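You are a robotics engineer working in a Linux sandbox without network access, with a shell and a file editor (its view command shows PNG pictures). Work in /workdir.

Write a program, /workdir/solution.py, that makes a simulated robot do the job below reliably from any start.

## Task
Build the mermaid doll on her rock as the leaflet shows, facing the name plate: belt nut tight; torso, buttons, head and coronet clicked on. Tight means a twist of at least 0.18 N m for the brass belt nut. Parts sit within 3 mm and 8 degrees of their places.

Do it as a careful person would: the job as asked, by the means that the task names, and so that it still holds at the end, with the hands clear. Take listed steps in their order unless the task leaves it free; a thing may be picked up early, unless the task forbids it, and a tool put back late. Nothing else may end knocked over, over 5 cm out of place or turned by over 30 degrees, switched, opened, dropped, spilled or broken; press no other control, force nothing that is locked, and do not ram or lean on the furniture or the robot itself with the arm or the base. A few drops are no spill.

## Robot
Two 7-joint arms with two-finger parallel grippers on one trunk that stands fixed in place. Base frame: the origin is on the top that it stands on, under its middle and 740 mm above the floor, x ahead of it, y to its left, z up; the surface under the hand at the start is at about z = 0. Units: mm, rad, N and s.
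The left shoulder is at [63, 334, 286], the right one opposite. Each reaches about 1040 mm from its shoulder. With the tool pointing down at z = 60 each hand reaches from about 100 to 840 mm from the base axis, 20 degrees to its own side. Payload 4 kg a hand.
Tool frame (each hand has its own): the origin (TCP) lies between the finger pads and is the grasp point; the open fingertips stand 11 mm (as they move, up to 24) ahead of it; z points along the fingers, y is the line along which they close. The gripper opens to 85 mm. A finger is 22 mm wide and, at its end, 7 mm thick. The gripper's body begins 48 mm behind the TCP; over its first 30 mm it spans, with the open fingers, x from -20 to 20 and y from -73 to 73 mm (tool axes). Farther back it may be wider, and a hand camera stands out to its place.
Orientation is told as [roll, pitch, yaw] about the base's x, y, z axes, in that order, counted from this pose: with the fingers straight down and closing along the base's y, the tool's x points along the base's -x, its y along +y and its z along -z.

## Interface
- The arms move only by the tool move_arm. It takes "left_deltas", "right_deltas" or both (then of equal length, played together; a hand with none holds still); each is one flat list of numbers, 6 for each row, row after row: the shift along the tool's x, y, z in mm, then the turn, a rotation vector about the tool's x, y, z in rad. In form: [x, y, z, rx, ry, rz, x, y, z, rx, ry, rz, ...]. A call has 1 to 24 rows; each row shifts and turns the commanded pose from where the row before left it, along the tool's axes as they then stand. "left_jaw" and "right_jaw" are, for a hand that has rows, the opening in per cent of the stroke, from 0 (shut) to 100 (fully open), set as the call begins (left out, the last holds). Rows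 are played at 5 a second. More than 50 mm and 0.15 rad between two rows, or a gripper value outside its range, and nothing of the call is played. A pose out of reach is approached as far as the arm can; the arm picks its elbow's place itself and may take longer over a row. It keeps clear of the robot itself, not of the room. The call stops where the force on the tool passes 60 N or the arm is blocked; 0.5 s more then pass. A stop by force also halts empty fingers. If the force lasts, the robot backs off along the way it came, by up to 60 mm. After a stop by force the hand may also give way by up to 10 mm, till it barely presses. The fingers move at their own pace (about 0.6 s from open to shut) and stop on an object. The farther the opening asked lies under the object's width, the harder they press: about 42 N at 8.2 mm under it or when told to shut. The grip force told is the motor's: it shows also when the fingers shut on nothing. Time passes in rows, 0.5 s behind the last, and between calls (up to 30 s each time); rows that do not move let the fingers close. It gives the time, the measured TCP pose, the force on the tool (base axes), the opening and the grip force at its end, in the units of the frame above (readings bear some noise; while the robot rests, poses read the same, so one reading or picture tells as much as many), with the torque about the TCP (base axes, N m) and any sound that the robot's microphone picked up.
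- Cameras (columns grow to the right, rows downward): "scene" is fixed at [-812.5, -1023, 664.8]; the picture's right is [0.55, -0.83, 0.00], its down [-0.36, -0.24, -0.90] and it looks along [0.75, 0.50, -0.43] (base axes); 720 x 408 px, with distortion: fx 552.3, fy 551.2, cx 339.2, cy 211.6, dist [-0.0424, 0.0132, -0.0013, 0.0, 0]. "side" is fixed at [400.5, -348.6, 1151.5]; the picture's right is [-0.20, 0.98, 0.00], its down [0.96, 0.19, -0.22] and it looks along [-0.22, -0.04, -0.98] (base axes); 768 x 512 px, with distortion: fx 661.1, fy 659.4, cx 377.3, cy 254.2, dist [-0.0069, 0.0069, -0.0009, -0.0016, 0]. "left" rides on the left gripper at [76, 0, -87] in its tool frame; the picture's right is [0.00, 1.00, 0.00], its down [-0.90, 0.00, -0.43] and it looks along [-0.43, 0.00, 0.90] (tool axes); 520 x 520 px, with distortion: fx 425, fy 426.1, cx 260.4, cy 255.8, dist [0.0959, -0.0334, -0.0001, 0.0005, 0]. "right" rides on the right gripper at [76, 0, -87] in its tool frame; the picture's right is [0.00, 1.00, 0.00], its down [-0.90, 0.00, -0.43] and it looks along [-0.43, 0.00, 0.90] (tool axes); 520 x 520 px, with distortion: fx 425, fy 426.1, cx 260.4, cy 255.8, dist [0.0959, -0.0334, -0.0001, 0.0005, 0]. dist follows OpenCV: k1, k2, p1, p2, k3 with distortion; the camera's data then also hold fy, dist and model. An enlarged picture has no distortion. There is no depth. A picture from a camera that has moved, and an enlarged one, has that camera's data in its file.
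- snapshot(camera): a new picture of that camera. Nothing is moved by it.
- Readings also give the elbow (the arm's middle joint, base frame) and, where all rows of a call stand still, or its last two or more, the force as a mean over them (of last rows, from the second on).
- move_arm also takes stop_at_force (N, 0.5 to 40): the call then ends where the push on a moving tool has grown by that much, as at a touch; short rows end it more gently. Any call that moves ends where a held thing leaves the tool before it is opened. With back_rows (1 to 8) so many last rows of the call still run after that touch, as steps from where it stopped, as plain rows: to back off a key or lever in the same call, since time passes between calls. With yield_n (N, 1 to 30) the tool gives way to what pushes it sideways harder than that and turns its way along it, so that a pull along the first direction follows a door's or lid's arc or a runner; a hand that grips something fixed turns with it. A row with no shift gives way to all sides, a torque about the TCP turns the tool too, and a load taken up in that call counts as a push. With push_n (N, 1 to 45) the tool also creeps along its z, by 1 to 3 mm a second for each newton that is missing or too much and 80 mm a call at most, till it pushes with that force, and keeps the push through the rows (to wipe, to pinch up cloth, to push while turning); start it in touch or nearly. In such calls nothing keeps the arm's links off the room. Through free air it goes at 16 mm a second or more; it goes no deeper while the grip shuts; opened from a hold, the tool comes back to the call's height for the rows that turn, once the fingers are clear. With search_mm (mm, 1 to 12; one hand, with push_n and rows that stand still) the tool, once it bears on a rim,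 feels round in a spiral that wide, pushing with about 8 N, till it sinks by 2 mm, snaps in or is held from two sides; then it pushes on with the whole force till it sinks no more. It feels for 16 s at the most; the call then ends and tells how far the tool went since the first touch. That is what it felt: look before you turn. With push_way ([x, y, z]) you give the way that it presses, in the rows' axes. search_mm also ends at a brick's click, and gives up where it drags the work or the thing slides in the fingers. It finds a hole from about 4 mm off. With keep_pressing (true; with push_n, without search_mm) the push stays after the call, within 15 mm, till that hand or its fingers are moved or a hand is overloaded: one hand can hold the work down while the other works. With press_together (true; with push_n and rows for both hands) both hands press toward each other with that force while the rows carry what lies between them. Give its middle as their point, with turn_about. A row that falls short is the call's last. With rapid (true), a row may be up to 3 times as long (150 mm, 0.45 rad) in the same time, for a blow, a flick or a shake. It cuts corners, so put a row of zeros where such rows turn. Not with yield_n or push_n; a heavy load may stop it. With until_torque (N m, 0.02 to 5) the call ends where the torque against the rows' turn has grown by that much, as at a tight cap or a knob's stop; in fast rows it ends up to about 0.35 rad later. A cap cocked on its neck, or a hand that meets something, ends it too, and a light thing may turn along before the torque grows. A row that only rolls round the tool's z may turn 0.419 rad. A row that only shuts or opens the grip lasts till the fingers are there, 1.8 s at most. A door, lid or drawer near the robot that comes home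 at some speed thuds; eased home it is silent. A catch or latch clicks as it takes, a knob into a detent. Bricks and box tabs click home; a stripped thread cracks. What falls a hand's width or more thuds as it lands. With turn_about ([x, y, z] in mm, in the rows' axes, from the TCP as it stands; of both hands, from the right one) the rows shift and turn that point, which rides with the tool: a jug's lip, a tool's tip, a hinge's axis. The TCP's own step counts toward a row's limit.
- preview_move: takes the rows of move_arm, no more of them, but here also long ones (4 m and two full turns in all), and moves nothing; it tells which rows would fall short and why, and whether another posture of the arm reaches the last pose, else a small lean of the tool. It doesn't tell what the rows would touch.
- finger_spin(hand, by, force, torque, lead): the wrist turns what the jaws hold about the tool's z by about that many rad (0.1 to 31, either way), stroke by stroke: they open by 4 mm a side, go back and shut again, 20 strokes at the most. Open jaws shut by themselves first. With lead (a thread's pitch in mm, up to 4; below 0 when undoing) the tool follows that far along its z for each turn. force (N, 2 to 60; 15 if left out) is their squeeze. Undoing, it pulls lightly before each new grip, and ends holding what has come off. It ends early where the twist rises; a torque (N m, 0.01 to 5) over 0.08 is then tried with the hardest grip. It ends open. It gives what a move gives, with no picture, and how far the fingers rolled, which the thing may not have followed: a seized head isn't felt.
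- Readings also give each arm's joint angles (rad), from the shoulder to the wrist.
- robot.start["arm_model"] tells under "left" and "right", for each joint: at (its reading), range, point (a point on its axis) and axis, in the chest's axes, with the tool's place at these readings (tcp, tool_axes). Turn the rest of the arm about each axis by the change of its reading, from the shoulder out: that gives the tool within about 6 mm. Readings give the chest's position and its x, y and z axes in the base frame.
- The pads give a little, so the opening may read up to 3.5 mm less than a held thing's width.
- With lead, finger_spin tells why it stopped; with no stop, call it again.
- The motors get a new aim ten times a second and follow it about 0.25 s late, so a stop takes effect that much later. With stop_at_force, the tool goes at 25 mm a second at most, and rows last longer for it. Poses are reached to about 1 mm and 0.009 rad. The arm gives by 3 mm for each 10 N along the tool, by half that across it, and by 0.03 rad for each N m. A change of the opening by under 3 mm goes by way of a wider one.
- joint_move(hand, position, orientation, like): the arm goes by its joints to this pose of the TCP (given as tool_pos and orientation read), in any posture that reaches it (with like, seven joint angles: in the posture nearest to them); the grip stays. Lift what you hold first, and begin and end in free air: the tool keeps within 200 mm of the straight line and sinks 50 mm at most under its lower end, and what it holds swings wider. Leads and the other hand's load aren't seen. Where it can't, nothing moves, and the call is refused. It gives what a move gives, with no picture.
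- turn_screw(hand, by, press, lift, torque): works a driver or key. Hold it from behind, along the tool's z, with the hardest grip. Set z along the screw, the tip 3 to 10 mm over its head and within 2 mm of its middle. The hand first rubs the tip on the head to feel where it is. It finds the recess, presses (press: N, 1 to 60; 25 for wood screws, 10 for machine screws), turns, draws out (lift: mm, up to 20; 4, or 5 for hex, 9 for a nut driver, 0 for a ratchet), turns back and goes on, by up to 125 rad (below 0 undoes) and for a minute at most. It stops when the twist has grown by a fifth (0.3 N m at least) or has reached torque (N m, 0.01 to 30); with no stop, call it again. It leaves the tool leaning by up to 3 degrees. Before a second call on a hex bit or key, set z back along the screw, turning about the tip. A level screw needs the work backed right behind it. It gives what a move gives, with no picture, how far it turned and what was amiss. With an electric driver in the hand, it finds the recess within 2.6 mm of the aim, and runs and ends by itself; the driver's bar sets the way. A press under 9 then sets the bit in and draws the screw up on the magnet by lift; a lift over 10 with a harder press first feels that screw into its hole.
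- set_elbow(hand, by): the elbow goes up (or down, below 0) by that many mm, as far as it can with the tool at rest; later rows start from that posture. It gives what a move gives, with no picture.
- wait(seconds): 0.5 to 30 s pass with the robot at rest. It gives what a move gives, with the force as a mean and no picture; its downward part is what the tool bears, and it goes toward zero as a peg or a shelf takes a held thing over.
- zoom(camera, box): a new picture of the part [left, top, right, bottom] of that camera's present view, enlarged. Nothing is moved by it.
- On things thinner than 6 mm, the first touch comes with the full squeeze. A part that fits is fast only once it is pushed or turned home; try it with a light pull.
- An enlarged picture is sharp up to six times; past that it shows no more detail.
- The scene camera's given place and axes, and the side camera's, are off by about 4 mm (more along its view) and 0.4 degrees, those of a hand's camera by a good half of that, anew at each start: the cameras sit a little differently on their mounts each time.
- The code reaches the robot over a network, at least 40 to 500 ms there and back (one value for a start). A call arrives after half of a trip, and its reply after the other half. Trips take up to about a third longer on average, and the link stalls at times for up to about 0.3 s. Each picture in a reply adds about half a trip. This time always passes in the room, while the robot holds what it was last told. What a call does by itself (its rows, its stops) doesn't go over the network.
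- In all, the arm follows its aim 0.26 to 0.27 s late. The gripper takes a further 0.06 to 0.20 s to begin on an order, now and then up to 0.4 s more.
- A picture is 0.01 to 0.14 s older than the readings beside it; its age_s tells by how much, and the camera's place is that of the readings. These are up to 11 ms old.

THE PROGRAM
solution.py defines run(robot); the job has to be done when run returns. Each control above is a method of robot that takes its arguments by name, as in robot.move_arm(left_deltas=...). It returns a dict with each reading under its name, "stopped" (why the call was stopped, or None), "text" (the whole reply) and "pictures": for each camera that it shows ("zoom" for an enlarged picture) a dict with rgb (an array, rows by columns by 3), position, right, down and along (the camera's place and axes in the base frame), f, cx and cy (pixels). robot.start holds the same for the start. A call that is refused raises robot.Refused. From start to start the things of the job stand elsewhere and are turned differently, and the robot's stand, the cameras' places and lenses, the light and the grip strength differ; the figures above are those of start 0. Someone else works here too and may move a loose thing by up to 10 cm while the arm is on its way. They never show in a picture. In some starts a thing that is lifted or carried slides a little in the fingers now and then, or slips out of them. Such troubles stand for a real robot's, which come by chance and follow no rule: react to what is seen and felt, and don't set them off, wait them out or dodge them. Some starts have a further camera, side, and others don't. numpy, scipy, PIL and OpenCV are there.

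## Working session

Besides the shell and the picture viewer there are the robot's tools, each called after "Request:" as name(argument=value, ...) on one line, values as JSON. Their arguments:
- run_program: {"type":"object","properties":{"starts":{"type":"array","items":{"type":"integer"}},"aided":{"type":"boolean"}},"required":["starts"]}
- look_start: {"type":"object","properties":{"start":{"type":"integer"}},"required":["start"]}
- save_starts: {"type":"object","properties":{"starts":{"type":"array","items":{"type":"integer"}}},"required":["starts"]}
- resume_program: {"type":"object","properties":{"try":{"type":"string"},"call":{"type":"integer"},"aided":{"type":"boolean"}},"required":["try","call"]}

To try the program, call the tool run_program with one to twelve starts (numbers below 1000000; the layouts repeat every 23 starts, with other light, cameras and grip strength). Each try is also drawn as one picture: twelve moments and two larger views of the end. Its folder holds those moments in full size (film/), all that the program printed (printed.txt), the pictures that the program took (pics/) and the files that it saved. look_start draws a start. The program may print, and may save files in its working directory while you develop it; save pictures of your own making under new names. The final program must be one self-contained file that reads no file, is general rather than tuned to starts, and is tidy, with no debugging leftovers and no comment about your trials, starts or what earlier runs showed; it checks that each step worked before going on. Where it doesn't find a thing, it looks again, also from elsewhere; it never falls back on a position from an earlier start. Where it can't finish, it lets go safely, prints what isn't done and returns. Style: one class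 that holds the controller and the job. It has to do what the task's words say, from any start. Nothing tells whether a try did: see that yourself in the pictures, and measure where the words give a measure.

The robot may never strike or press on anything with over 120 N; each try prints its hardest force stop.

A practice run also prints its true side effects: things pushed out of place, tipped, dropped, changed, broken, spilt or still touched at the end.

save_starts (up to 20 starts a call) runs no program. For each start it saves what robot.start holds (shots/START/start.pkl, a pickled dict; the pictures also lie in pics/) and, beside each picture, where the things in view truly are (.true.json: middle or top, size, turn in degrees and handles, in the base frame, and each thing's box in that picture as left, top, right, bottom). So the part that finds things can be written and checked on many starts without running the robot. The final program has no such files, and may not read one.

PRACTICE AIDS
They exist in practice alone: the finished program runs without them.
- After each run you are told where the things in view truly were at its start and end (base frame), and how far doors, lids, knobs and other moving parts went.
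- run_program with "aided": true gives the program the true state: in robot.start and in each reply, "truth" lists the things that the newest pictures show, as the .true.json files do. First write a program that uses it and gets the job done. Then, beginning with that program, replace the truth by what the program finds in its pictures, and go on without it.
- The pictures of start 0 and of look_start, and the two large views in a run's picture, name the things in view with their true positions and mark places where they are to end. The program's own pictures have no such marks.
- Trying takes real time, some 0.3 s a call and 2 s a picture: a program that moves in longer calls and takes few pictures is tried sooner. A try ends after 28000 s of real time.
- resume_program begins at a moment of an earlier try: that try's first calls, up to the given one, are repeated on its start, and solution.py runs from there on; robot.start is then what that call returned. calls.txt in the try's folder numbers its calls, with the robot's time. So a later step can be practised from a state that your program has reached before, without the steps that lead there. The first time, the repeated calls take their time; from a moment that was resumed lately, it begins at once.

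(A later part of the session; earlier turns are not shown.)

Request:
run_program(starts=[0,3,9,11,13,20,14,21,8,16,19,5], aided=true)

```text
start 0: the program ran to its end; ended at 1228 s after 610 calls; force stops 0; side effects: none; picture: runs/029_start0/film.png
truly, at the start (base frame, mm): display rock middle [208.0, -464.0, 88.0], turned -99.0 degrees; pink tail fin middle [206.0, -297.0, 6.0], turned -99.0 degrees; purple tail section middle [238.0, -188.0, 12.0], turned -75.0 degrees; blue tail section middle [381.0, -300.0, 12.0], turned -99.0 degrees; teal tail section middle [340.0, -219.0, 12.0], turned -98.0 degrees; green tail section middle [300.0, -302.0, 12.0], turned -99.0 degrees; yellow hip frill middle [427.0, -226.0, 5.0], turned -125.0 degrees; right doll arm middle [253.0, -692.0, 53.0], turned -107.0 degrees; left doll arm middle [232.0, -761.0, 53.0], turned -106.0 degrees; pearl necklace middle [87.0, -696.0, 12.0], turned -107.0 degrees; red yarn wig middle [156.0, -772.0, 47.0], turned -107.0 degrees; felt seaweed middle [140.0, -105.0, 35.0], turned -85.0 degrees; orange starfish middle [152.0, -180.0, 7.0], turned -114.0 degrees; white sea urchin middle [435.0, -131.0, 10.0], turned -110.0 degrees; brass belt nut middle [354.0, -135.0, 6.0], turned -104.0 degrees; doll torso middle [191.0, -646.0, 48.0], turned -107.0 degrees
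truly, at the end (base frame, mm): display rock middle [208.0, -465.0, 88.0], turned -99.0 degrees; pink tail fin middle [206.0, -297.0, 6.0], turned -99.0 degrees; purple tail section middle [238.0, -188.0, 12.0], turned -75.0 degrees; blue tail section middle [381.0, -300.0, 12.0], turned -99.0 degrees; teal tail section middle [340.0, -219.0, 12.0], turned -98.0 degrees; green tail section middle [300.0, -302.0, 12.0], turned -99.0 degrees; yellow hip frill middle [427.0, -226.0, 5.0], turned -125.0 degrees; right doll arm middle [196.0, -427.0, 181.0], turned -99.0 degrees; left doll arm middle [186.0, -495.0, 180.0], turned -99.0 degrees; pearl necklace middle [209.0, -465.0, 219.0], turned 140.0 degrees; red yarn wig middle [54.0, -798.0, 25.0], turned -106.0 degrees; felt seaweed middle [140.0, -105.0, 35.0], turned -85.0 degrees; orange starfish middle [152.0, -180.0, 7.0], turned -114.0 degrees; white sea urchin middle [435.0, -131.0, 10.0], turned -110.0 degrees; brass belt nut middle [354.0, -135.0, 6.0], turned -104.0 degrees; doll torso middle [208.0, -465.0, 199.0], turned -99.0 degrees
This takes too long.
FAILED wig

start 3: the program ran to its end; ended at 1778 s after 992 calls; force stops 0; side effects: none; picture: runs/029_start3/film.png
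truly, at the start (base frame, mm): display rock middle [279.0, 101.0, 88.0], turned -99.0 degrees; pink tail fin middle [150.0, 257.0, 6.0], turned -112.0 degrees; purple tail section middle [184.0, 441.0, 12.0], turned -90.0 degrees; blue tail section middle [447.0, 247.0, 12.0], turned -92.0 degrees; teal tail section middle [394.0, 346.0, 12.0], turned -99.0 degrees; green tail section middle [371.0, 264.0, 12.0], turned -99.0 degrees; yellow hip frill middle [538.0, 348.0, 5.0], turned -84.0 degrees; right doll arm middle [259.0, -127.0, 53.0], turned -125.0 degrees; left doll arm middle [217.0, -186.0, 53.0], turned -125.0 degrees; pearl necklace middle [101.0, -78.0, 12.0], turned -125.0 degrees; red yarn wig middle [142.0, -172.0, 47.0], turned -125.0 degrees; red coral middle [320.0, 357.0, 31.0], turned -99.0 degrees; felt seaweed middle [290.0, 430.0, 35.0], turned -106.0 degrees; orange starfish middle [214.0, 361.0, 7.0], turned -70.0 degrees; white sea urchin middle [491.0, 442.0, 10.0], turned -131.0 degrees; brass belt nut middle [416.0, 424.0, 6.0], turned -99.0 degrees
truly, at the end (base frame, mm): display rock middle [279.0, 101.0, 88.0], turned -99.0 degrees; pink tail fin middle [150.0, 257.0, 6.0], turned -112.0 degrees; purple tail section middle [184.0, 441.0, 12.0], turned -90.0 degrees; blue tail section middle [447.0, 247.0, 12.0], turned -92.0 degrees; teal tail section middle [394.0, 346.0, 12.0], turned -99.0 degrees; green tail section middle [371.0, 264.0, 12.0], turned -99.0 degrees; yellow hip frill middle [538.0, 348.0, 5.0], turned -84.0 degrees; right doll arm middle [257.0, 272.0, 7.0], turned -84.0 degrees; left doll arm middle [257.0, 70.0, 180.0], turned -99.0 degrees; pearl necklace middle [279.0, 100.0, 219.0], turned -159.0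 degrees; red yarn wig middle [206.0, -132.0, 32.0], turned -73.0 degrees; red coral middle [320.0, 357.0, 31.0], turned -99.0 degrees; felt seaweed middle [290.0, 430.0, 35.0], turned -106.0 degrees; orange starfish middle [214.0, 361.0, 7.0], turned -70.0 degrees; white sea urchin middle [491.0, 442.0, 10.0], turned -131.0 degrees; brass belt nut middle [416.0, 424.0, 6.0], turned -99.0 degrees
This takes too long.
FAILED right arm
This takes too long.
FAILED left button
FAILED head
This takes too long.
FAILED wig
no time for coronet!

start 9: the program ran to its end; ended at 1324 s after 551 calls; force stops 0; side effects: none; picture: runs/029_start9/film.png
truly, at the start (base frame, mm): display rock middle [279.0, 101.0, 88.0], turned -99.0 degrees; pink tail fin middle [214.0, 275.0, 6.0], turned -82.0 degrees; purple tail section middle [171.0, 456.0, 12.0], turned -106.0 degrees; blue tail section middle [452.0, 266.0, 12.0], turned -99.0 degrees; teal tail section middle [394.0, 346.0, 12.0], turned -99.0 degrees; green tail section middle [371.0, 264.0, 12.0], turned -99.0 degrees; yellow hip frill middle [496.0, 336.0, 5.0], turned -101.0 degrees; right doll arm middle [364.0, -137.0, 53.0], turned -102.0 degrees; left doll arm middle [348.0, -208.0, 53.0], turned -102.0 degrees; pearl necklace middle [199.0, -153.0, 12.0], turned -102.0 degrees; red yarn wig middle [273.0, -224.0, 47.0], turned -102.0 degrees; red coral middle [320.0, 357.0, 31.0], turned -99.0 degrees; felt seaweed middle [327.0, 421.0, 35.0], turned -120.0 degrees; orange starfish middle [151.0, 361.0, 7.0], turned -113.0 degrees; white sea urchin middle [569.0, 393.0, 10.0], turned -104.0 degrees; brass belt nut middle [416.0, 424.0, 6.0], turned -99.0 degrees
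truly, at the end (base frame, mm): display rock middle [279.0, 101.0, 88.0], turned -99.0 degrees; pink tail fin middle [214.0, 275.0, 6.0], turned -82.0 degrees; purple tail section middle [171.0, 456.0, 12.0], turned -106.0 degrees; blue tail section middle [452.0, 266.0, 12.0], turned -99.0 degrees; teal tail section middle [394.0, 346.0, 12.0], turned -99.0 degrees; green tail section middle [371.0, 264.0, 12.0], turned -99.0 degrees; yellow hip frill middle [496.0, 336.0, 5.0], turned -101.0 degrees; right doll arm middle [267.0, 139.0, 181.0], turned -99.0 degrees; left doll arm middle [256.0, 69.0, 181.0], turned -97.0 degrees; pearl necklace middle [279.0, 102.0, 219.0], turned -99.0 degrees; red yarn wig middle [-5.0, -205.0, 26.0], turned 59.0 degrees; red coral middle [320.0, 357.0, 31.0], turned -99.0 degrees; felt seaweed middle [327.0, 421.0, 35.0], turned -120.0 degrees; orange starfish middle [151.0, 361.0, 7.0], turned -113.0 degrees; white sea urchin middle [569.0, 393.0, 10.0], turned -104.0 degrees; brass belt nut middle [416.0, 424.0, 6.0], turned -99.0 degrees
This takes too long.
FAILED wig

start 11: the program ran to its end; ended at 1486 s after 701 calls; force stops 0; side effects: none; picture: runs/029_start11/film.png
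truly, at the start (base frame, mm): display rock middle [279.0, 101.0, 88.0], turned -99.0 degrees; pink tail fin middle [219.0, 232.0, 6.0], turned -89.0 degrees; purple tail section middle [334.0, 433.0, 12.0], turned -131.0 degrees; blue tail section middle [452.0, 266.0, 12.0], turned -99.0 degrees; teal tail section middle [394.0, 346.0, 12.0], turned -99.0 degrees; green tail section middle [371.0, 264.0, 12.0], turned -99.0 degrees; yellow hip frill middle [446.0, 348.0, 5.0], turned -130.0 degrees; right doll arm middle [277.0, -124.0, 53.0], turned -115.0 degrees; left doll arm middle [247.0, -190.0, 53.0], turned -114.0 degrees; pearl necklace middle [113.0, -105.0, 12.0], turned -115.0 degrees; red yarn wig middle [170.0, -190.0, 47.0], turned -115.0 degrees; red coral middle [199.0, 341.0, 31.0], turned -115.0 degrees; orange starfish middle [283.0, 373.0, 7.0], turned -81.0 degrees; white sea urchin middle [528.0, 401.0, 10.0], turned -63.0 degrees; brass belt nut middle [416.0, 424.0, 6.0], turned -99.0 degrees; doll torso middle [222.0, -71.0, 48.0], turned -115.0 degrees
truly, at the end (base frame, mm): display rock middle [279.0, 101.0, 88.0], turned -99.0 degrees; pink tail fin middle [219.0, 232.0, 6.0], turned -89.0 degrees; purple tail section middle [334.0, 433.0, 12.0], turned -131.0 degrees; blue tail section middle [452.0, 266.0, 12.0], turned -99.0 degrees; teal tail section middle [394.0, 346.0, 12.0], turned -99.0 degrees; green tail section middle [371.0, 264.0, 12.0], turned -99.0 degrees; yellow hip frill middle [446.0, 348.0, 5.0], turned -130.0 degrees; right doll arm middle [334.0, -358.0, 7.0], turned 15.0 degrees; left doll arm middle [256.0, 70.0, 180.0], turned -99.0 degrees; pearl necklace middle [279.0, 101.0, 219.0], turned -159.0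 degrees; red yarn wig middle [282.0, 101.0, 243.0], turned -98.0 degrees; red coral middle [199.0, 341.0, 31.0], turned -115.0 degrees; orange starfish middle [283.0, 373.0, 7.0], turned -81.0 degrees; white sea urchin middle [528.0, 401.0, 10.0], turned -63.0 degrees; brass belt nut middle [416.0, 424.0, 6.0], turned -99.0 degrees; doll torso middle [279.0, 101.0, 199.0], turned -99.0 degrees
This takes too long.
FAILED right arm

start 13: the program ran to its end; ended at 543 s after 207 calls; force stops 0; side effects: none; picture: runs/029_start13/film.png
truly, at the start (base frame, mm): display rock middle [279.0, 101.0, 88.0], turned -99.0 degrees; pink tail fin middle [207.0, 273.0, 6.0], turned -111.0 degrees; purple tail section middle [226.0, 476.0, 12.0], turned -97.0 degrees; blue tail section middle [452.0, 266.0, 12.0], turned -99.0 degrees; teal tail section middle [394.0, 346.0, 12.0], turned -99.0 degrees; green tail section middle [371.0, 264.0, 12.0], turned -99.0 degrees; yellow hip frill middle [494.0, 332.0, 5.0], turned -87.0 degrees; right doll arm middle [347.0, -118.0, 53.0], turned -103.0 degrees; left doll arm middle [331.0, -189.0, 53.0], turned -103.0 degrees; pearl necklace middle [182.0, -133.0, 12.0], turned -103.0 degrees; red yarn wig middle [255.0, -204.0, 47.0], turned -103.0 degrees; red coral middle [171.0, 366.0, 31.0], turned -123.0 degrees; felt seaweed middle [324.0, 395.0, 35.0], turned -114.0 degrees; orange starfish middle [266.0, 350.0, 7.0], turned -122.0 degrees; white sea urchin middle [568.0, 399.0, 10.0], turned -121.0 degrees; brass belt nut middle [416.0, 423.0, 6.0], turned -105.0 degrees
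truly, at the end (base frame, mm): display rock middle [279.0, 101.0, 88.0], turned -99.0 degrees; pink tail fin middle [207.0, 273.0, 6.0], turned -111.0 degrees; purple tail section middle [226.0, 476.0, 12.0], turned -97.0 degrees; blue tail section middle [452.0, 266.0, 12.0], turned -99.0 degrees; teal tail section middle [394.0, 346.0, 12.0], turned -99.0 degrees; green tail section middle [371.0, 264.0, 12.0], turned -99.0 degrees; yellow hip frill middle [494.0, 332.0, 5.0], turned -87.0 degrees; right doll arm middle [346.0, -118.0, 53.0], turned -103.0 degrees; left doll arm middle [331.0, -188.0, 53.0], turned -103.0 degrees; pearl necklace middle [181.0, -134.0, 12.0], turned -103.0 degrees; red yarn wig middle [255.0, -204.0, 47.0], turned -103.0 degrees; red coral middle [171.0, 366.0, 31.0], turned -123.0 degrees; felt seaweed middle [324.0, 395.0, 35.0], turned -114.0 degrees; orange starfish middle [266.0, 350.0, 7.0], turned -122.0 degrees; white sea urchin middle [568.0, 399.0, 10.0], turned -121.0 degrees; brass belt nut middle [416.0, 423.0, 6.0], turned -105.0 degrees
This takes too long.
FAILED torso

start 20: the program ran to its end; ended at 1174 s after 547 calls; force stops 0; side effects: none; picture: runs/029_start20/film.png
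truly, at the start (base frame, mm): display rock middle [208.0, -464.0, 88.0], turned -99.0 degrees; pink tail fin middle [229.0, -317.0, 6.0], turned -108.0 degrees; purple tail section middle [241.0, -155.0, 12.0], turned -111.0 degrees; blue tail section middle [381.0, -300.0, 12.0], turned -99.0 degrees; teal tail section middle [323.0, -219.0, 12.0], turned -99.0 degrees; green tail section middle [300.0, -302.0, 12.0], turned -99.0 degrees; yellow hip frill middle [420.0, -236.0, 5.0], turned -109.0 degrees; right doll arm middle [235.0, -698.0, 53.0], turned -99.0 degrees; left doll arm middle [223.0, -769.0, 53.0], turned -99.0 degrees; pearl necklace middle [71.0, -724.0, 12.0], turned -99.0 degrees; red yarn wig middle [149.0, -790.0, 47.0], turned -99.0 degrees; red coral middle [108.0, -183.0, 31.0], turned -69.0 degrees; felt seaweed middle [138.0, -137.0, 35.0], turned -112.0 degrees; orange starfish middle [193.0, -211.0, 7.0], turned -79.0 degrees; white sea urchin middle [471.0, -175.0, 10.0], turned -74.0 degrees; brass belt nut middle [345.0, -142.0, 6.0], turned -99.0 degrees
truly, at the end (base frame, mm): display rock middle [208.0, -465.0, 88.0], turned -99.0 degrees; pink tail fin middle [229.0, -317.0, 6.0], turned -108.0 degrees; purple tail section middle [241.0, -155.0, 12.0], turned -111.0 degrees; blue tail section middle [381.0, -300.0, 12.0], turned -99.0 degrees; teal tail section middle [323.0, -219.0, 12.0], turned -99.0 degrees; green tail section middle [300.0, -302.0, 12.0], turned -99.0 degrees; yellow hip frill middle [420.0, -236.0, 5.0], turned -109.0 degrees; right doll arm middle [178.0, -678.0, 53.0], turned -103.0 degrees; left doll arm middle [185.0, -496.0, 181.0], turned -99.0 degrees; pearl necklace middle [207.0, -465.0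, 219.0], turned -99.0 degrees; red yarn wig middle [123.0, -714.0, 32.0], turned -27.0 degrees; red coral middle [108.0, -183.0, 31.0], turned -69.0 degrees; felt seaweed middle [138.0, -137.0, 35.0], turned -112.0 degrees; orange starfish middle [193.0, -211.0, 7.0], turned -79.0 degrees; white sea urchin middle [471.0, -175.0, 10.0], turned -74.0 degrees; brass belt nut middle [345.0, -142.0, 6.0], turned -99.0 degrees
This takes too long.
FAILED wig

start 14: the program ran to its end; ended at 1699 s after 672 calls; force stops 0; side effects: none; picture: runs/029_start14/film.png
truly, at the start (base frame, mm): display rock middle [279.0, 101.0, 88.0], turned -99.0 degrees; pink tail fin middle [145.0, 233.0, 6.0], turned -95.0 degrees; purple tail section middle [201.0, 421.0, 12.0], turned -82.0 degrees; blue tail section middle [452.0, 266.0, 12.0], turned -99.0 degrees; teal tail section middle [394.0, 346.0, 12.0], turned -99.0 degrees; green tail section middle [371.0, 264.0, 12.0], turned -99.0 degrees; yellow hip frill middle [451.0, 363.0, 5.0], turned -136.0 degrees; right doll arm middle [326.0, -114.0, 53.0], turned -108.0 degrees; left doll arm middle [303.0, -182.0, 53.0], turned -108.0 degrees; pearl necklace middle [161.0, -113.0, 12.0], turned -108.0 degrees; red yarn wig middle [227.0, -190.0, 47.0], turned -108.0 degrees; red coral middle [184.0, 342.0, 31.0], turned -95.0 degrees; felt seaweed middle [315.0, 443.0, 35.0], turned -81.0 degrees; orange starfish middle [276.0, 371.0, 7.0], turned -117.0 degrees; white sea urchin middle [562.0, 422.0, 10.0], turned -97.0 degrees; brass belt nut middle [416.0, 424.0, 6.0], turned -99.0 degrees
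truly, at the end (base frame, mm): display rock middle [279.0, 105.0, 88.0], turned -96.0 degrees; pink tail fin middle [145.0, 233.0, 6.0], turned -95.0 degrees; purple tail section middle [201.0, 421.0, 12.0], turned -82.0 degrees; blue tail section middle [452.0, 266.0, 12.0], turned -99.0 degrees; teal tail section middle [394.0, 346.0, 12.0], turned -99.0 degrees; green tail section middle [371.0, 264.0, 12.0], turned -99.0 degrees; yellow hip frill middle [451.0, 363.0, 5.0], turned -136.0 degrees; right doll arm middle [265.0, 141.0, 180.0], turned -97.0 degrees; left doll arm middle [268.0, 223.0, 7.0], turned 118.0 degrees; pearl necklace middle [161.0, -113.0, 12.0], turned -108.0 degrees; red yarn wig middle [227.0, -191.0, 47.0], turned -108.0 degrees; red coral middle [184.0, 342.0, 31.0], turned -95.0 degrees; felt seaweed middle [315.0, 443.0, 35.0], turned -81.0 degrees; orange starfish middle [276.0, 371.0, 7.0], turned -117.0 degrees; white sea urchin middle [562.0, 422.0, 10.0], turned -97.0 degrees; brass belt nut middle [416.0, 424.0, 6.0], turned -99.0 degrees
This takes too long.
FAILED right button
This takes too long.
FAILED left arm
no time for lbutton?

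start 21: the program ran to its end; ended at 1604 s after 657 calls; force stops 0; side effects: none; picture: runs/029_start21/film.png
truly, at the start (base frame, mm): display rock middle [279.0, 101.0, 88.0], turned -99.0 degrees; pink tail fin middle [204.0, 229.0, 6.0], turned -71.0 degrees; purple tail section middle [336.0, 431.0, 12.0], turned -99.0 degrees; blue tail section middle [452.0, 266.0, 12.0], turned -99.0 degrees; teal tail section middle [394.0, 346.0, 12.0], turned -99.0 degrees; green tail section middle [371.0, 264.0, 12.0], turned -99.0 degrees; yellow hip frill middle [475.0, 346.0, 5.0], turned -72.0 degrees; right doll arm middle [337.0, -128.0, 53.0], turned -114.0 degrees; left doll arm middle [308.0, -194.0, 53.0], turned -113.0 degrees; pearl necklace middle [173.0, -112.0, 12.0], turned -113.0 degrees; red yarn wig middle [232.0, -195.0, 47.0], turned -113.0 degrees; red coral middle [319.0, 357.0, 31.0], turned -99.0 degrees; felt seaweed middle [225.0, 444.0, 35.0], turned -65.0 degrees; orange starfish middle [199.0, 362.0, 7.0], turned -112.0 degrees; white sea urchin middle [484.0, 454.0, 10.0], turned -94.0 degrees; brass belt nut middle [416.0, 424.0, 6.0], turned -99.0 degrees
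truly, at the end (base frame, mm): display rock middle [279.0, 101.0, 88.0], turned -99.0 degrees; pink tail fin middle [204.0, 229.0, 6.0], turned -71.0 degrees; purple tail section middle [336.0, 431.0, 12.0], turned -99.0 degrees; blue tail section middle [452.0, 266.0, 12.0], turned -99.0 degrees; teal tail section middle [394.0, 346.0, 12.0], turned -99.0 degrees; green tail section middle [371.0, 264.0, 12.0], turned -99.0 degrees; yellow hip frill middle [475.0, 346.0, 5.0], turned -72.0 degrees; right doll arm middle [267.0, 138.0, 180.0], turned -99.0 degrees; left doll arm middle [309.0, -195.0, 53.0], turned -113.0 degrees; pearl necklace middle [173.0, -112.0, 12.0], turned -114.0 degrees; red yarn wig middle [154.0, -204.0, 32.0], turned -72.0 degrees; red coral middle [319.0, 357.0, 31.0], turned -99.0 degrees; felt seaweed middle [225.0, 444.0, 35.0], turned -65.0 degrees; orange starfish middle [199.0, 362.0, 7.0], turned -112.0 degrees; white sea urchin middle [484.0, 454.0, 10.0], turned -94.0 degrees; brass belt nut middle [416.0, 424.0, 6.0], turned -99.0 degrees
This takes too long.
FAILED wig
This takes too long.
FAILED right button
no time for larm!

start 8: the program ran to its end; ended at 1296 s after 579 calls; force stops 0; side effects: none; picture: runs/029_start8/film.png
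truly, at the start (base frame, mm): display rock middle [208.0, -464.0, 88.0], turned -99.0 degrees; pink tail fin middle [230.0, -268.0, 6.0], turned -135.0 degrees; purple tail section middle [266.0, -156.0, 12.0], turned -114.0 degrees; blue tail section middle [381.0, -300.0, 12.0], turned -99.0 degrees; teal tail section middle [352.0, -184.0, 12.0], turned -87.0 degrees; green tail section middle [301.0, -301.0, 12.0], turned -111.0 degrees; yellow hip frill middle [429.0, -228.0, 5.0], turned -90.0 degrees; right doll arm middle [272.0, -719.0, 53.0], turned -119.0 degrees; left doll arm middle [236.0, -782.0, 53.0], turned -119.0 degrees; pearl necklace middle [110.0, -686.0, 12.0], turned -119.0 degrees; red yarn wig middle [160.0, -775.0, 47.0], turned -119.0 degrees; red coral middle [103.0, -242.0, 31.0], turned -73.0 degrees; felt seaweed middle [26.0, -125.0, 35.0], turned -69.0 degrees; orange starfish middle [185.0, -199.0, 7.0], turned -99.0 degrees; white sea urchin middle [483.0, -157.0, 10.0], turned -101.0 degrees; brass belt nut middle [376.0, -110.0, 6.0], turned -114.0 degrees
truly, at the end (base frame, mm): display rock middle [208.0, -465.0, 88.0], turned -99.0 degrees; pink tail fin middle [181.0, -460.0, 34.0], turned -99.0 degrees; purple tail section middle [208.0, -464.0, 52.0], turned -169.0 degrees; blue tail section middle [208.0, -464.0, 76.0], turned -153.0 degrees; teal tail section middle [352.0, -181.0, 12.0], turned -85.0 degrees; green tail section middle [301.0, -301.0, 12.0], turned -111.0 degrees; yellow hip frill middle [429.0, -228.0, 5.0], turned -90.0 degrees; right doll arm middle [272.0, -719.0, 53.0], turned -119.0 degrees; left doll arm middle [236.0, -782.0, 53.0], turned -119.0 degrees; pearl necklace middle [110.0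, -686.0, 12.0], turned -119.0 degrees; red yarn wig middle [160.0, -775.0, 47.0], turned -119.0 degrees; red coral middle [240.0, -398.0, 59.0], turned -99.0 degrees; felt seaweed middle [218.0, -540.0, 63.0], turned -96.0 degrees; orange starfish middle [189.0, -392.0, 35.0], turned -99.0 degrees; white sea urchin middle [167.0, -529.0, 38.0], turned 89.0 degrees; brass belt nut middle [208.0, -465.0, 152.0], turned -112.0 degrees

start 16: the program ran to its end; ended at 1583 s after 687 calls; force stops 0; side effects: none; picture: runs/029_start16/film.png
truly, at the start (base frame, mm): display rock middle [279.0, 101.0, 88.0], turned -99.0 degrees; pink tail fin middle [222.0, 273.0, 6.0], turned -90.0 degrees; purple tail section middle [337.0, 431.0, 12.0], turned -99.0 degrees; blue tail section middle [452.0, 266.0, 12.0], turned -99.0 degrees; teal tail section middle [399.0, 339.0, 12.0], turned -121.0 degrees; green tail section middle [385.0, 250.0, 12.0], turned -104.0 degrees; yellow hip frill middle [508.0, 341.0, 5.0], turned -91.0 degrees; right doll arm middle [301.0, -135.0, 53.0], turned -120.0 degrees; left doll arm middle [264.0, -197.0, 53.0], turned -120.0 degrees; pearl necklace middle [139.0, -100.0, 12.0], turned -120.0 degrees; red yarn wig middle [188.0, -189.0, 47.0], turned -120.0 degrees; red coral middle [320.0, 357.0, 31.0], turned -99.0 degrees; felt seaweed middle [270.0, 422.0, 35.0], turned -127.0 degrees; orange starfish middle [177.0, 382.0, 7.0], turned -115.0 degrees; white sea urchin middle [563.0, 391.0, 10.0], turned -126.0 degrees; brass belt nut middle [416.0, 424.0, 6.0], turned -99.0 degrees
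truly, at the end (base frame, mm): display rock middle [279.0, 101.0, 88.0], turned -99.0 degrees; pink tail fin middle [252.0, 106.0, 34.0], turned -99.0 degrees; purple tail section middle [337.0, 431.0, 12.0], turned -99.0 degrees; blue tail section middle [452.0, 266.0, 12.0], turned -99.0 degrees; teal tail section middle [399.0, 339.0, 12.0], turned -121.0 degrees; green tail section middle [432.0, 169.0, 12.0], turned -104.0 degrees; yellow hip frill middle [508.0, 341.0, 5.0], turned -91.0 degrees; right doll arm middle [301.0, -135.0, 53.0], turned -120.0 degrees; left doll arm middle [264.0, -197.0, 53.0], turned -120.0 degrees; pearl necklace middle [139.0, -100.0, 12.0], turned -120.0 degrees; red yarn wig middle [188.0, -189.0, 47.0], turned -120.0 degrees; red coral middle [312.0, 168.0, 59.0], turned -98.0 degrees; felt seaweed middle [290.0, 26.0, 63.0], turned -97.0 degrees; orange starfish middle [314.0, -169.0, 15.0], turned -161.0 degrees; white sea urchin middle [451.0, 268.0, 34.0], turned -137.0 degrees; brass belt nut middle [416.0, 424.0, 6.0], turned -99.0 degrees
This takes too long.
FAILED urchin
This takes too long.
FAILED starfish
no time for purple?

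start 19: the program ran to its end; ended at 1328 s after 598 calls; force stops 0; side effects: none; picture: runs/029_start19/film.png
truly, at the start (base frame, mm): display rock middle [279.0, 101.0, 88.0], turned -99.0 degrees; pink tail fin middle [238.0, 263.0, 6.0], turned -91.0 degrees; purple tail section middle [348.0, 412.0, 12.0], turned -87.0 degrees; blue tail section middle [452.0, 266.0, 12.0], turned -99.0 degrees; teal tail section middle [371.0, 327.0, 12.0], turned -117.0 degrees; green tail section middle [403.0, 233.0, 12.0], turned -115.0 degrees; yellow hip frill middle [487.0, 347.0, 5.0], turned -108.0 degrees; right doll arm middle [367.0, -145.0, 53.0], turned -104.0 degrees; left doll arm middle [349.0, -215.0, 53.0], turned -104.0 degrees; pearl necklace middle [202.0, -157.0, 12.0], turned -104.0 degrees; red yarn wig middle [273.0, -229.0, 47.0], turned -104.0 degrees; red coral middle [168.0, 358.0, 31.0], turned -63.0 degrees; felt seaweed middle [189.0, 426.0, 35.0], turned -91.0 degrees; orange starfish middle [288.0, 367.0, 7.0], turned -86.0 degrees; white sea urchin middle [552.0, 396.0, 10.0], turned -128.0 degrees; brass belt nut middle [430.0, 436.0, 6.0], turned -109.0 degrees
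truly, at the end (base frame, mm): display rock middle [279.0, 101.0, 88.0], turned -99.0 degrees; pink tail fin middle [251.0, 105.0, 34.0], turned -99.0 degrees; purple tail section middle [279.0, 102.0, 52.0], turned -79.0 degrees; blue tail section middle [279.0, 101.0, 76.0], turned -88.0 degrees; teal tail section middle [279.0, 101.0, 100.0], turned -96.0 degrees; green tail section middle [279.0, 101.0, 124.0], turned -111.0 degrees; yellow hip frill middle [279.0, 101.0, 141.0], turned -100.0 degrees; right doll arm middle [367.0, -145.0, 53.0], turned -104.0 degrees; left doll arm middle [349.0, -215.0, 53.0], turned -104.0 degrees; pearl necklace middle [202.0, -157.0, 12.0], turned -104.0 degrees; red yarn wig middle [273.0, -229.0, 47.0], turned -104.0 degrees; red coral middle [312.0, 168.0, 59.0], turned -98.0 degrees; felt seaweed middle [289.0, 25.0, 63.0], turned -99.0 degrees; orange starfish middle [288.0, 367.0, 7.0], turned -86.0 degrees; white sea urchin middle [552.0, 396.0, 10.0], turned -128.0 degrees; brass belt nut middle [279.0, 101.0, 152.0], turned -154.0 degrees

start 5: the program ran to its end; ended at 1785 s after 777 calls; force stops 0; side effects: none; picture: runs/029_start5/film.png
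truly, at the start (base frame, mm): display rock middle [279.0, 101.0, 88.0], turned -99.0 degrees; pink tail fin middle [152.0, 229.0, 6.0], turned -104.0 degrees; purple tail section middle [236.0, 478.0, 12.0], turned -134.0 degrees; blue tail section middle [452.0, 266.0, 12.0], turned -99.0 degrees; teal tail section middle [394.0, 346.0, 12.0], turned -99.0 degrees; green tail section middle [371.0, 264.0, 12.0], turned -99.0 degrees; yellow hip frill middle [474.0, 344.0, 5.0], turned -99.0 degrees; right doll arm middle [351.0, -127.0, 53.0], turned -111.0 degrees; left doll arm middle [325.0, -194.0, 53.0], turned -111.0 degrees; pearl necklace middle [186.0, -118.0, 12.0], turned -111.0 degrees; red yarn wig middle [248.0, -199.0, 47.0], turned -111.0 degrees; red coral middle [320.0, 357.0, 31.0], turned -99.0 degrees; felt seaweed middle [166.0, 380.0, 35.0], turned -83.0 degrees; orange starfish middle [264.0, 340.0, 7.0], turned -132.0 degrees; white sea urchin middle [500.0, 423.0, 10.0], turned -98.0 degrees; brass belt nut middle [416.0, 424.0, 6.0], turned -99.0 degrees
truly, at the end (base frame, mm): display rock middle [279.0, 101.0, 88.0], turned -99.0 degrees; pink tail fin middle [252.0, 106.0, 34.0], turned -101.0 degrees; purple tail section middle [279.0, 101.0, 52.0], turned -163.0 degrees; blue tail section middle [279.0, 101.0, 76.0], turned -92.0 degrees; teal tail section middle [394.0, 346.0, 12.0], turned -99.0 degrees; green tail section middle [279.0, 101.0, 100.0], turned -102.0 degrees; yellow hip frill middle [474.0, 344.0, 5.0], turned -99.0 degrees; right doll arm middle [351.0, -127.0, 53.0], turned -111.0 degrees; left doll arm middle [325.0, -194.0, 53.0], turned -111.0 degrees; pearl necklace middle [186.0, -118.0, 12.0],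 turned -111.0 degrees; red yarn wig middle [248.0, -199.0, 47.0], turned -111.0 degrees; red coral middle [312.0, 167.0, 59.0], turned -99.0 degrees; felt seaweed middle [290.0, 26.0, 63.0], turned -97.0 degrees; orange starfish middle [262.0, 174.0, 35.0], turned -26.0 degrees; white sea urchin middle [493.0, 428.0, 10.0], turned -26.0 degrees; brass belt nut middle [279.0, 101.0, 152.0], turned -79.0 degrees
FAILED urchin
This takes too long.
FAILED green tail section
```

```bash
cd /workdir; cat ld; cat > le <<'E'
#!/bin/bash
# ./le RUN 'part' : events for one part
awk -v p="== $2 real" 'index($0,"== "){f=index($0,p)>0; next} f' runs/$1/log.txt | grep -v "jaws\|doll #\|peg #\|load #\|examine\|FORCE\| search\|lower left\|on purpose" | sed -E 's/^\[[0-9]+ ([0-9]+)s\] +/\1 /; s/\[[ 0-9.]+\] cpu/cpu/; s/; the commanded.*//; s/Setback: //; s/\.0//g; s/, \[[0-9, ]+\]\)\]//' | sed "s/ $2//" | cut -c1-125
E
chmod +x le; for s in 0 3 9 20 21; do echo "--- $s"; ./le 029_start$s wig; done
```

```text
#!/bin/bash
# ld RUN from [to]: very compact log, repeated lines dropped
W=${W:-170} ./lc "$@" | grep -v -E "stops so far|examine.* d \[|SLIDE .* False|dropped on purpose|\['put'\]|  *search \(" | sed -E 's/ real [0-9]+ cpu [0-9]+//; s/ tail section//g; s/\.0\b//g; s/, \[[0-9, ]*\]\)\]$/)]/' | awk '{k=$0; sub(/^\[[^]]*\] */,"",k); if(k==p1||k==p2||k==p3){next} print; p3=p2; p2=p1; p1=k}'
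--- 0
686 grasp right cost 7 tilt -0 w 56 lean 0
706 DROP at [ 153.8 -771.1  148.3]
730 LYING #170-174 [  55.2 -798.2   24. ] lean 91 cpu 16 [([54, -799, 25], -105
730 SLIDE False
730 SLIDE coronet False
756 RAKE True
777 LYING #175-180 [  55.6 -798.2   24.4] lean 91 cpu 18 [([54, -799, 25], -105
777 SLIDE False
777 SLIDE coronet False
796 RAKE True
818 LYING #181-186 [  55.8 -798.2   24.1] lean 90 cpu 19 [([54, -799, 25], -105
818 SLIDE False
818 SLIDE coronet False
831 RAKE True
853 LYING #187-192 [  55.6 -797.6   27.6] lean 93 cpu 20 [([54, -799, 25], -106
853 SLIDE False
853 SLIDE coronet False
873 RAKE True
896 LYING #193-198 [  55.8 -798.    28.2] lean 99 cpu 20 [([54, -799, 25], -106
896 SLIDE False
896 SLIDE coronet False
913 RAKE True
934 LYING #199-204 [  55.6 -797.7   23.7] lean 94 cpu 17 [([54, -799, 25], -106
934 SLIDE False
934 SLIDE coronet False
949 RAKE True
949 there is no free grip on the.
952 NOT UPRIGHT right [-0.9  0.7  0.7  1.1  0.   1.6 -1.7] [-1.2  0.6  0.   1.1  0.4  1.6 -2. ]
977 LYING #205-210 [  55.6 -797.9   24.1] lean 92 cpu 19 [([54, -799, 25], -106
977 SLIDE False
977 SLIDE coronet False
996 RAKE True
1018 LYING #211-216 [  55.6 -797.6   23.6] lean 91 cpu 18 [([54, -798, 25], -106
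1018 SLIDE False
1018 SLIDE coronet False
1032 RAKE True
1054 LYING #217-222 [  55.3 -797.6   28.1] lean 93 cpu 19 [([54, -798, 25], -106
1054 SLIDE False
1054 SLIDE coronet False
1074 RAKE True
1076 NOT UPRIGHT right [-0.9  0.7  0.7  1.1  0.   1.6 -1.7] [-1.2  0.6  0.   1.1  0.4  1.6 -2. ]
1096 This takes too long.
1096 FAILED
--- 3
1363 recognise rock True [22.7  7.7  6.7 36.3 34.7 21.9]
1363 grasp left cost 8 tilt 0 w 56 lean 0
1386 DROP at [ 157.5 -134.6  267.5]
1388 ['drop'] move_arm  {'heard': 'thud'} F [-0.2 -0.5 -0.7] w 57.6 z 266.8
1412 LYING #303-308 [ 173.1 -159.7   30.9] lean 90 cpu 18 [([171, -159, 32], -108
1412 SLIDE False
1420 NOT UPRIGHT left [ 1.8  0.8  0.8  1.6 -0.6  1.  -0.8] [ 1.3  0.7 -0.   1.6 -0.   0.9 -1.3]
1432 RAKE True
1456 LYING #309-313 [ 193.1 -135.5   32.3] lean 89 cpu 15 [([191, -134, 32], -98
1456 SLIDE False
1473 RAKE True
1490 LYING #314-318 [ 194.5 -130.2   32. ] lean 89 cpu 14 [([193, -129, 32], -95
1490 SLIDE False
1505 RAKE True
1521 LYING #319-323 [ 195.7 -127.    32.1] lean 89 cpu 13 [([194, -126, 32], -91
1521 SLIDE False
1541 RAKE True
1560 LYING #324-329 [ 195.6 -127.    31.1] lean 89 cpu 16 [([194, -126, 32], -91
1560 SLIDE False
1580 RAKE True
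1596 LYING #330-334 [ 195.7 -127.2   31.2] lean 90 cpu 14 [([194, -126, 32], -91
1596 SLIDE False
1614 RAKE True
1614 there is no free grip on the.
1632 LYING #335-339 [ 195.9 -127.    31.2] lean 89 cpu 14 [([194, -126, 32], -91
1632 SLIDE False
1650 RAKE True
1669 LYING #340-345 [ 208.2 -132.4   31.9] lean 89 cpu 16 [([206, -132, 32], -76
1669 SLIDE False
1688 RAKE True
1705 LYING #346-350 [ 204.7 -118.1   31.2] lean 90 cpu 13 [([203, -118, 32], -73
1705 SLIDE False
1723 RAKE True
1725 NOT UPRIGHT left [ 2.1  0.5  0.7  1.4  0.1  1.5 -1.8] [ 1.7  0.4 -0.   1.4  0.4  1.5 -2.1]
1746 LYING #351-356 [ 208.4 -132.    31.6] lean 89 cpu 15 [([207, -132, 32], -74
1746 SLIDE False
1763 RAKE True
1763 This takes too long.
1764 FAILED
1778 END real 2251 cpu 295
--- 9
749 grasp left cost 10 tilt -0 w 56 lean 0
792 DROP at [ 270.1 -224.1  163.5]
848 LYING #132-137 [ 313.1 -218.3   36.6] lean 86 cpu 18 [([313, -219, 32], -90
848 SLIDE False
848 grasp left cost 6 tilt 0 w 56 lean 86
890 SET_DOWN
912 set [  29.4 -186.7   62.5] lean 35 False
971 LYING #142-147 [  12.  -184.8   23.1] lean 90 cpu 19 [([14, -186, 24], 87
971 SLIDE False
1013 RAKE True
1074 LYING #148-153 [  11.7 -184.9   23.2] lean 89 cpu 20 [([14, -186, 24], 88
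1074 SLIDE False
1119 RAKE True
1164 This takes too long.
1165 FAILED
--- 20
682 grasp right cost 7 tilt 0 w 56 lean 0
713 DROP at [ 151.5 -761.6  165.8]
738 LYING #136-141 [ 184.4 -733.9   32.9] lean 102 cpu 17 [([183, -734, 34], -68
738 SLIDE False
738 SLIDE right arm False
771 RAKE True
791 LYING #142-147 [ 178.4 -719.2   34.6] lean 109 cpu 17 [([177, -719, 36], -55
791 SLIDE False
791 SLIDE right arm False
818 RAKE True
840 LYING #148-153 [ 177.7 -729.7   32.7] lean 103 cpu 20 [([177, -730, 34], -55
840 SLIDE False
840 SLIDE right arm False
860 RAKE True
883 LYING #154-159 [ 180.5 -729.    33. ] lean 103 cpu 21 [([180, -730, 34], -41
883 SLIDE False
883 SLIDE right arm False
913 RAKE True
933 LYING #160-165 [ 177.6 -733.2   30.7] lean 92 cpu 17 [([177, -734, 32], -36
933 SLIDE False
933 SLIDE right arm False
962 RAKE True
980 LYING #166-170 [ 135.9 -696.8   31.3] lean 89 cpu 15 [([135, -698, 32], -37
980 SLIDE False
980 SLIDE right button False
980 SLIDE right arm False
1009 RAKE True
1009 there is no free grip on the.
1031 LYING #171-176 [ 135.8 -696.9   31.1] lean 91 cpu 18 [([135, -698, 32], -36
1031 SLIDE False
1031 SLIDE right button False
1031 SLIDE right arm False
1049 RAKE True
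1070 LYING #177-182 [ 136.1 -696.6   30.5] lean 91 cpu 19 [([135, -698, 32], -36
1070 SLIDE False
1070 SLIDE right button False
1070 SLIDE right arm False
1083 This takes too long.
1087 FAILED
--- 21
211 grasp left cost 8 tilt -0 w 56 lean 0
239 DROP at [ 229.  -194.1  142.1]
286 LYING #46-51 [ 162.3 -185.5   35.8] lean 112 cpu 18 [([162, -185, 37], -104
286 SLIDE False
286 SLIDE coronet False
286 SLIDE necklace False
328 RAKE True
330 ['travel'] move_arm  {'left hand out of reach, approached as far as the arm can': 'row 7 (row 7: the arm would meet the o
368 LYING #52-57 [ 163.2 -188.8   33.7] lean 103 cpu 15 [([162, -189, 35], -88
368 SLIDE False
368 SLIDE coronet False
368 SLIDE necklace False
408 RAKE True
448 LYING #58-63 [ 156.9 -200.4   31.6] lean 89 cpu 15 [([156, -201, 32], -62
448 SLIDE False
448 SLIDE coronet False
448 SLIDE necklace False
489 RAKE True
529 LYING #64-69 [ 156.9 -202.9   31.6] lean 89 cpu 16 [([156, -203, 32], -58
529 SLIDE False
529 SLIDE coronet False
529 SLIDE necklace False
570 RAKE True
613 This takes too long.
614 FAILED
```

```bash
cd /workdir; e(){ echo "--- $1 $2"; ./le 029_start$1 "$2" | grep -v "SLIDE.*False\|NOT UPR\|'drop'" | sed 's/cpu [0-9]* //' | head -${3:-17}; }; e 3 "right arm"; e 11 "right arm"; e 14 "left arm"; e 3 "left button"; e 14 "right button"; e 21 "right button"; e 13 torso; e 3 head 12
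```

```text
--- 3 right arm
198 grasp right cost 13 tilt -0 w 16 lean 0
215 DROP at [272.9 -94.  278.2]
238 LYING #45-50 [ 376.7 -143.5    6.6] lean 58 [([376, -143, 7], 95
238 grasp right cost 10 tilt -0 w 11 lean 58
257 SET_DOWN
280 set [ 352.2 -207.8    6.1] lean 59 False
301 LYING #55-60 [ 333.8 -182.3    7.5] lean 60 [([333, -183, 7], -124
301 grasp right cost 45 tilt 41 w 11 lean 60
441 the does not go down on its peg.
551 the does not go down on its peg.
600 This takes too long.
603 SET_DOWN
630 set [283.9 266.9  14.6] lean 49 False
630 FAILED
--- 11 right arm
153 grasp right cost 12 tilt -0 w 16 lean 0
170 DROP at [ 291.7 -134.5  194.2]
196 LYING #37-42 [269.8 -97.3  20.6] lean 97 [([269, -97, 20], 143
196 grasp right cost 2 tilt -0 w 16 lean 97
214 SET_DOWN
226 set [ 339.3 -287.3   22. ] lean 91 False
257 LYING #47-52 [ 335.4 -313.9   12.9] lean 97 [([335, -314, 12], 166
257 grasp left cost 5 tilt 0 w 16 lean 97
294 SET_DOWN
316 set [ 335.4 -282.6   24.5] lean 91 False
360 LYING #57-62 [ 314.2 -264.3   11.3] lean 97 [([315, -265, 12], 47
360 grasp right cost 16 tilt 30 w 16 lean 97
378 SET_DOWN
399 set [ 337.3 -292.2   58.9] lean 14 False
422 LYING #67-72 [ 318.3 -303.7   12.5] lean 97 [([318, -304, 12], -144
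422 grasp left cost 6 tilt -0 w 16 lean 97
458 SET_DOWN
--- 14 left arm
1289 grasp left cost 2 tilt 0 w 16 lean 0
1321 SET_DOWN
1331 set [ 324.2 -338.5   39.8] lean 31 False
1378 LYING #184-189 [ 315.8 -341.8   21.3] lean 80 [([316, -341, 21], -100
1378 grasp right cost 18 tilt 15 w 11 lean 80
1398 SET_DOWN
1419 set [249.  289.7  26.2] lean 43 False
1475 LYING #194-199 [263.  271.8   6.4] lean 59 [([263, 271, 7], 27
1475 grasp right cost 13 tilt 0 w 11 lean 59
1522 SET_DOWN
1550 set [299.8 290.6   6.4] lean 59 False
1598 LYING #204-209 [272.1 303.6   6.6] lean 59 [([273, 304, 7], -136
1598 grasp left cost 48 tilt 41 w 11 lean 59
1619 DROP at [283.6 217.  272. ]
1657 LYING #213-218 [267.4 222.8   6.5] lean 96 [([268, 223, 7], 118
1689 This takes too long.
1690 FAILED
--- 3 left button
761 grasp left cost 13 tilt -0 w 16 lean 0
781 DROP at [142.5 -23.  219.3]
792 LYING #148-151 [154.3  -0.5  13.2] lean 180 []
792 grasp left cost 28 tilt 41 w 16 lean 180
804 the fingers did not shut on the.
822 LYING #154-157 [133.7   1.8  13.2] lean 0 []
822 grasp left cost 19 tilt 6 w 16 lean 0
902 the does not go down on its peg.
978 the does not go down on its peg.
1076 the does not go down on its peg.
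1079 SET_DOWN
1104 set [382.2 -37.3   0. ] lean 0 True
1104 the can't be fitted with this grip.
1105 grasp left cost 7 tilt -0 w 16 lean 0
1161 This takes too long.
1165 SET_DOWN
1177 set [377.3 -36.5   0. ] lean 0 True
--- 14 right button
883 grasp left cost 3 tilt -0 w 16 lean 0
916 SET_DOWN
934 set [ 234.2 -316.     0. ] lean 0 True
934 grasp left cost 2 tilt -0 w 16 lean 0
982 SET_DOWN
1011 set [ 232.7 -316.8    0. ] lean 0 True
1011 grasp left cost 2 tilt -0 w 16 lean 0
1039 SET_DOWN
1055 set [ 231.9 -318.1    0. ] lean 0 True
1055 grasp left cost 2 tilt -0 w 16 lean 0
1083 SET_DOWN
1098 set [ 232.2 -318.3    0. ] lean 0 True
1098 grasp left cost 204 tilt -6 w 16 lean 0
1117 DROP at [ 256.2 -100.9  252.6]
1129 LYING #164-166 [254.5 -90.   13.2] lean 0 []
1129 grasp left cost 2 tilt -0 w 16 lean 0
1151 SET_DOWN
--- 21 right button
1172 grasp left cost 3 tilt 0 w 16 lean 0
1203 DROP at [210.  -25.1  83. ]
1215 LYING #142-146 [209.9 -26.9  13.2] lean 0 []
1215 grasp left cost 3 tilt -0 w 16 lean 0
1232 SET_DOWN
1247 set [ 235.9 -316.     0. ] lean 0 True
1247 grasp left cost 2 tilt -0 w 16 lean 0
1274 SET_DOWN
1287 set [ 235.3 -313.9    0. ] lean 0 True
1287 grasp left cost 2 tilt -0 w 16 lean 0
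1313 SET_DOWN
1326 set [ 233.7 -316.4    0. ] lean 0 True
1326 grasp left cost 2 tilt -0 w 16 lean 0
1350 SET_DOWN
1362 set [ 235.  -316.4    0. ] lean 0 True
1362 grasp left cost 204 tilt -6 w 16 lean 0
1389 a move was stopped: stopped in row 13 (left hand): the force on the tool changed by as much as was asked
--- 13 torso
120 grasp right cost 4 tilt 0 w 30 lean 0
145 DROP at [280.3   8.8 286.8]
166 LYING #28-32 [190.8 -12.7  21.7] lean 72 []
194 RAKE True
210 LYING #33-37 [190.2 -11.9  23. ] lean 72 []
229 RAKE True
246 LYING #38-42 [190.5 -12.7  21.6] lean 72 []
264 RAKE True
285 LYING #43-47 [190.4 -12.1  22.9] lean 73 []
310 RAKE True
325 LYING #48-52 [190.1 -12.2  22.9] lean 72 []
343 RAKE True
358 LYING #53-57 [188.9 -10.6  22.9] lean 73 []
383 RAKE True
383 there is no free grip on the.
399 LYING #58-62 [188.1 -10.3  22.5] lean 73 []
419 RAKE True
--- 3 head
1269 grasp left cost 14 tilt -12 w 40 lean 0
1300 press True dz -5.4
1304 inspect #270 [56.  56.7 11.9 47.7 13.3 28.9]
1304 the rock is not where it was.
1307 recognise rock True [ 8.1  8.5  7.6 35.6 35.2 21.4]
1311 inspect #273 [ 8.5  7.6 35.6 35.2 21.4 29. ]
1311 the rock is not where it was.
1314 recognise rock True [ 7.5  8.6  7.2 37.2 37.4 22. ]
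1317 inspect #276 [ 8.6  7.2 37.2 37.4 22.  28.7]
1317 the rock is not where it was.
1320 recognise rock True [22.1 21.6  8.2 36.2 36.  22.1]
1323 inspect #279 [21.6  8.2 36.2 36.  22.1 29.2]
```

```bash
cd /workdir; e(){ echo "--- $1 $2"; ./le 029_start$1 "$2" | grep -v "SLIDE.*False\|NOT UPR\|'drop'" | sed 's/cpu [0-9]* //' | head -${3:-17}; }; e 16 urchin; e 16 starfish; e 5 urchin; e 5 "green tail section"; cd tools; python3 vv.py 5 260 029_start0 n 170 174 029_start3 309 313 029_start9 132 137 142 029_start20 136 029_start21 46 51
```

```text
--- 16 urchin
122 grasp left cost 8 tilt -0 w 30 lean 0
160 DROP at [455.8 273.2 218.9]
174 LYING #28-34 none [([451, 268, 34], -137
193 LYING #35-41 none [([451, 268, 34], -137
204 LYING #42-48 [488.4  13.9  12.7] lean 113 [([451, 268, 34], -137
234 RAKE True
243 LYING #49-55 [340.  50.  19.] lean 13 [([451, 268, 34], -137
243 grasp left cost 208 tilt 15 w 30 lean 13
247 the has moved.
248 grasp left cost 200 tilt -0 w 30 lean 13
265 the is not where it was.
276 LYING #58-64 none [([451, 268, 34], -137
300 LYING #65-71 [303.9 194.9  17.2] lean 34 [([451, 268, 34], -137
300 grasp fin right cost 5 tilt -0 w 26 lean 0 3
347 SLIDE fin True
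347 grasp fin right cost 4 tilt -0 w 26 lean 0 3
365 SLIDE fin True
--- 16 starfish
528 grasp right cost 34 tilt -12 w 40 lean 0
555 DROP at [208.9 308.  153.5]
588 LYING #102-102 none [([180, 244, 18], 47
592 LYING #103-103 none [([180, 244, 18], 47
597 LYING #104-104 none [([180, 244, 18], 47
605 LYING #105-105 none [([180, 244, 18], 47
609 LYING #106-106 none [([180, 244, 18], 47
622 LYING #107-107 none [([180, 244, 18], 47
629 LYING #108-108 none [([180, 244, 18], 47
652 LYING #109-109 none [([180, 244, 18], 47
677 LYING #110-110 none [([180, 244, 18], 47
692 LYING #111-111 none [([180, 244, 18], 47
708 LYING #112-112 none [([180, 244, 18], 47
729 LYING #113-113 none [([180, 244, 18], 47
748 LYING #114-114 none [([180, 244, 18], 47
753 LYING #115-115 none [([180, 244, 18], 47
774 LYING #116-116 none [([180, 244, 18], 47
--- 5 urchin
109 grasp left cost 8 tilt 0 w 30 lean 0
145 DROP at [500.9 422.6  69.2]
157 LYING #28-34 [533.5 420.3   9.5] lean 180 [([533, 420, 10], -98
157 grasp right cost 29 tilt 47 w 30 lean 180
202 SET_DOWN
205 the right arm finds no way there.
205 SET_DOWN
206 the right arm finds no way there.
206 SET_DOWN
208 the right arm finds no way there.
208 SET_DOWN
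208 the right arm finds no way there.
208 SET_DOWN
208 the right arm finds no way there.
208 SET_DOWN
208 the right arm finds no way there.
208 SET_DOWN
--- 5 green tail section
1074 grasp left cost 5 tilt 0 w 54 lean 0
1101 DROP at [364.6 252.  157.8]
1113 LYING #165-169 [370.  260.4  12. ] lean 0 [([369, 260, 12], -105
1113 grasp left cost 5 tilt -0 w 54 lean 0
1148 inspect #178 [84.3 85.1 65.3  8.2  8.2  6.8]
1148 the is not on its peg.
1152 LYING #179-179 none [([279, 101, 100], -102
1158 LYING #180-180 none [([279, 101, 100], -102
1174 LYING #181-183 none [([279, 101, 100], -102
1178 LYING #184-184 none [([279, 101, 100], -102
1184 LYING #185-185 none [([279, 101, 100], -102
1204 LYING #186-190 none [([279, 101, 100], -102
1214 LYING #191-195 none [([279, 101, 100], -102
1244 LYING #196-199 none [([279, 101, 100], -102
1271 LYING #200-200 none [([279, 101, 100], -102
1286 LYING #201-201 none [([279, 101, 100], -102
1302 LYING #202-202 none [([279, 101, 100], -102
```

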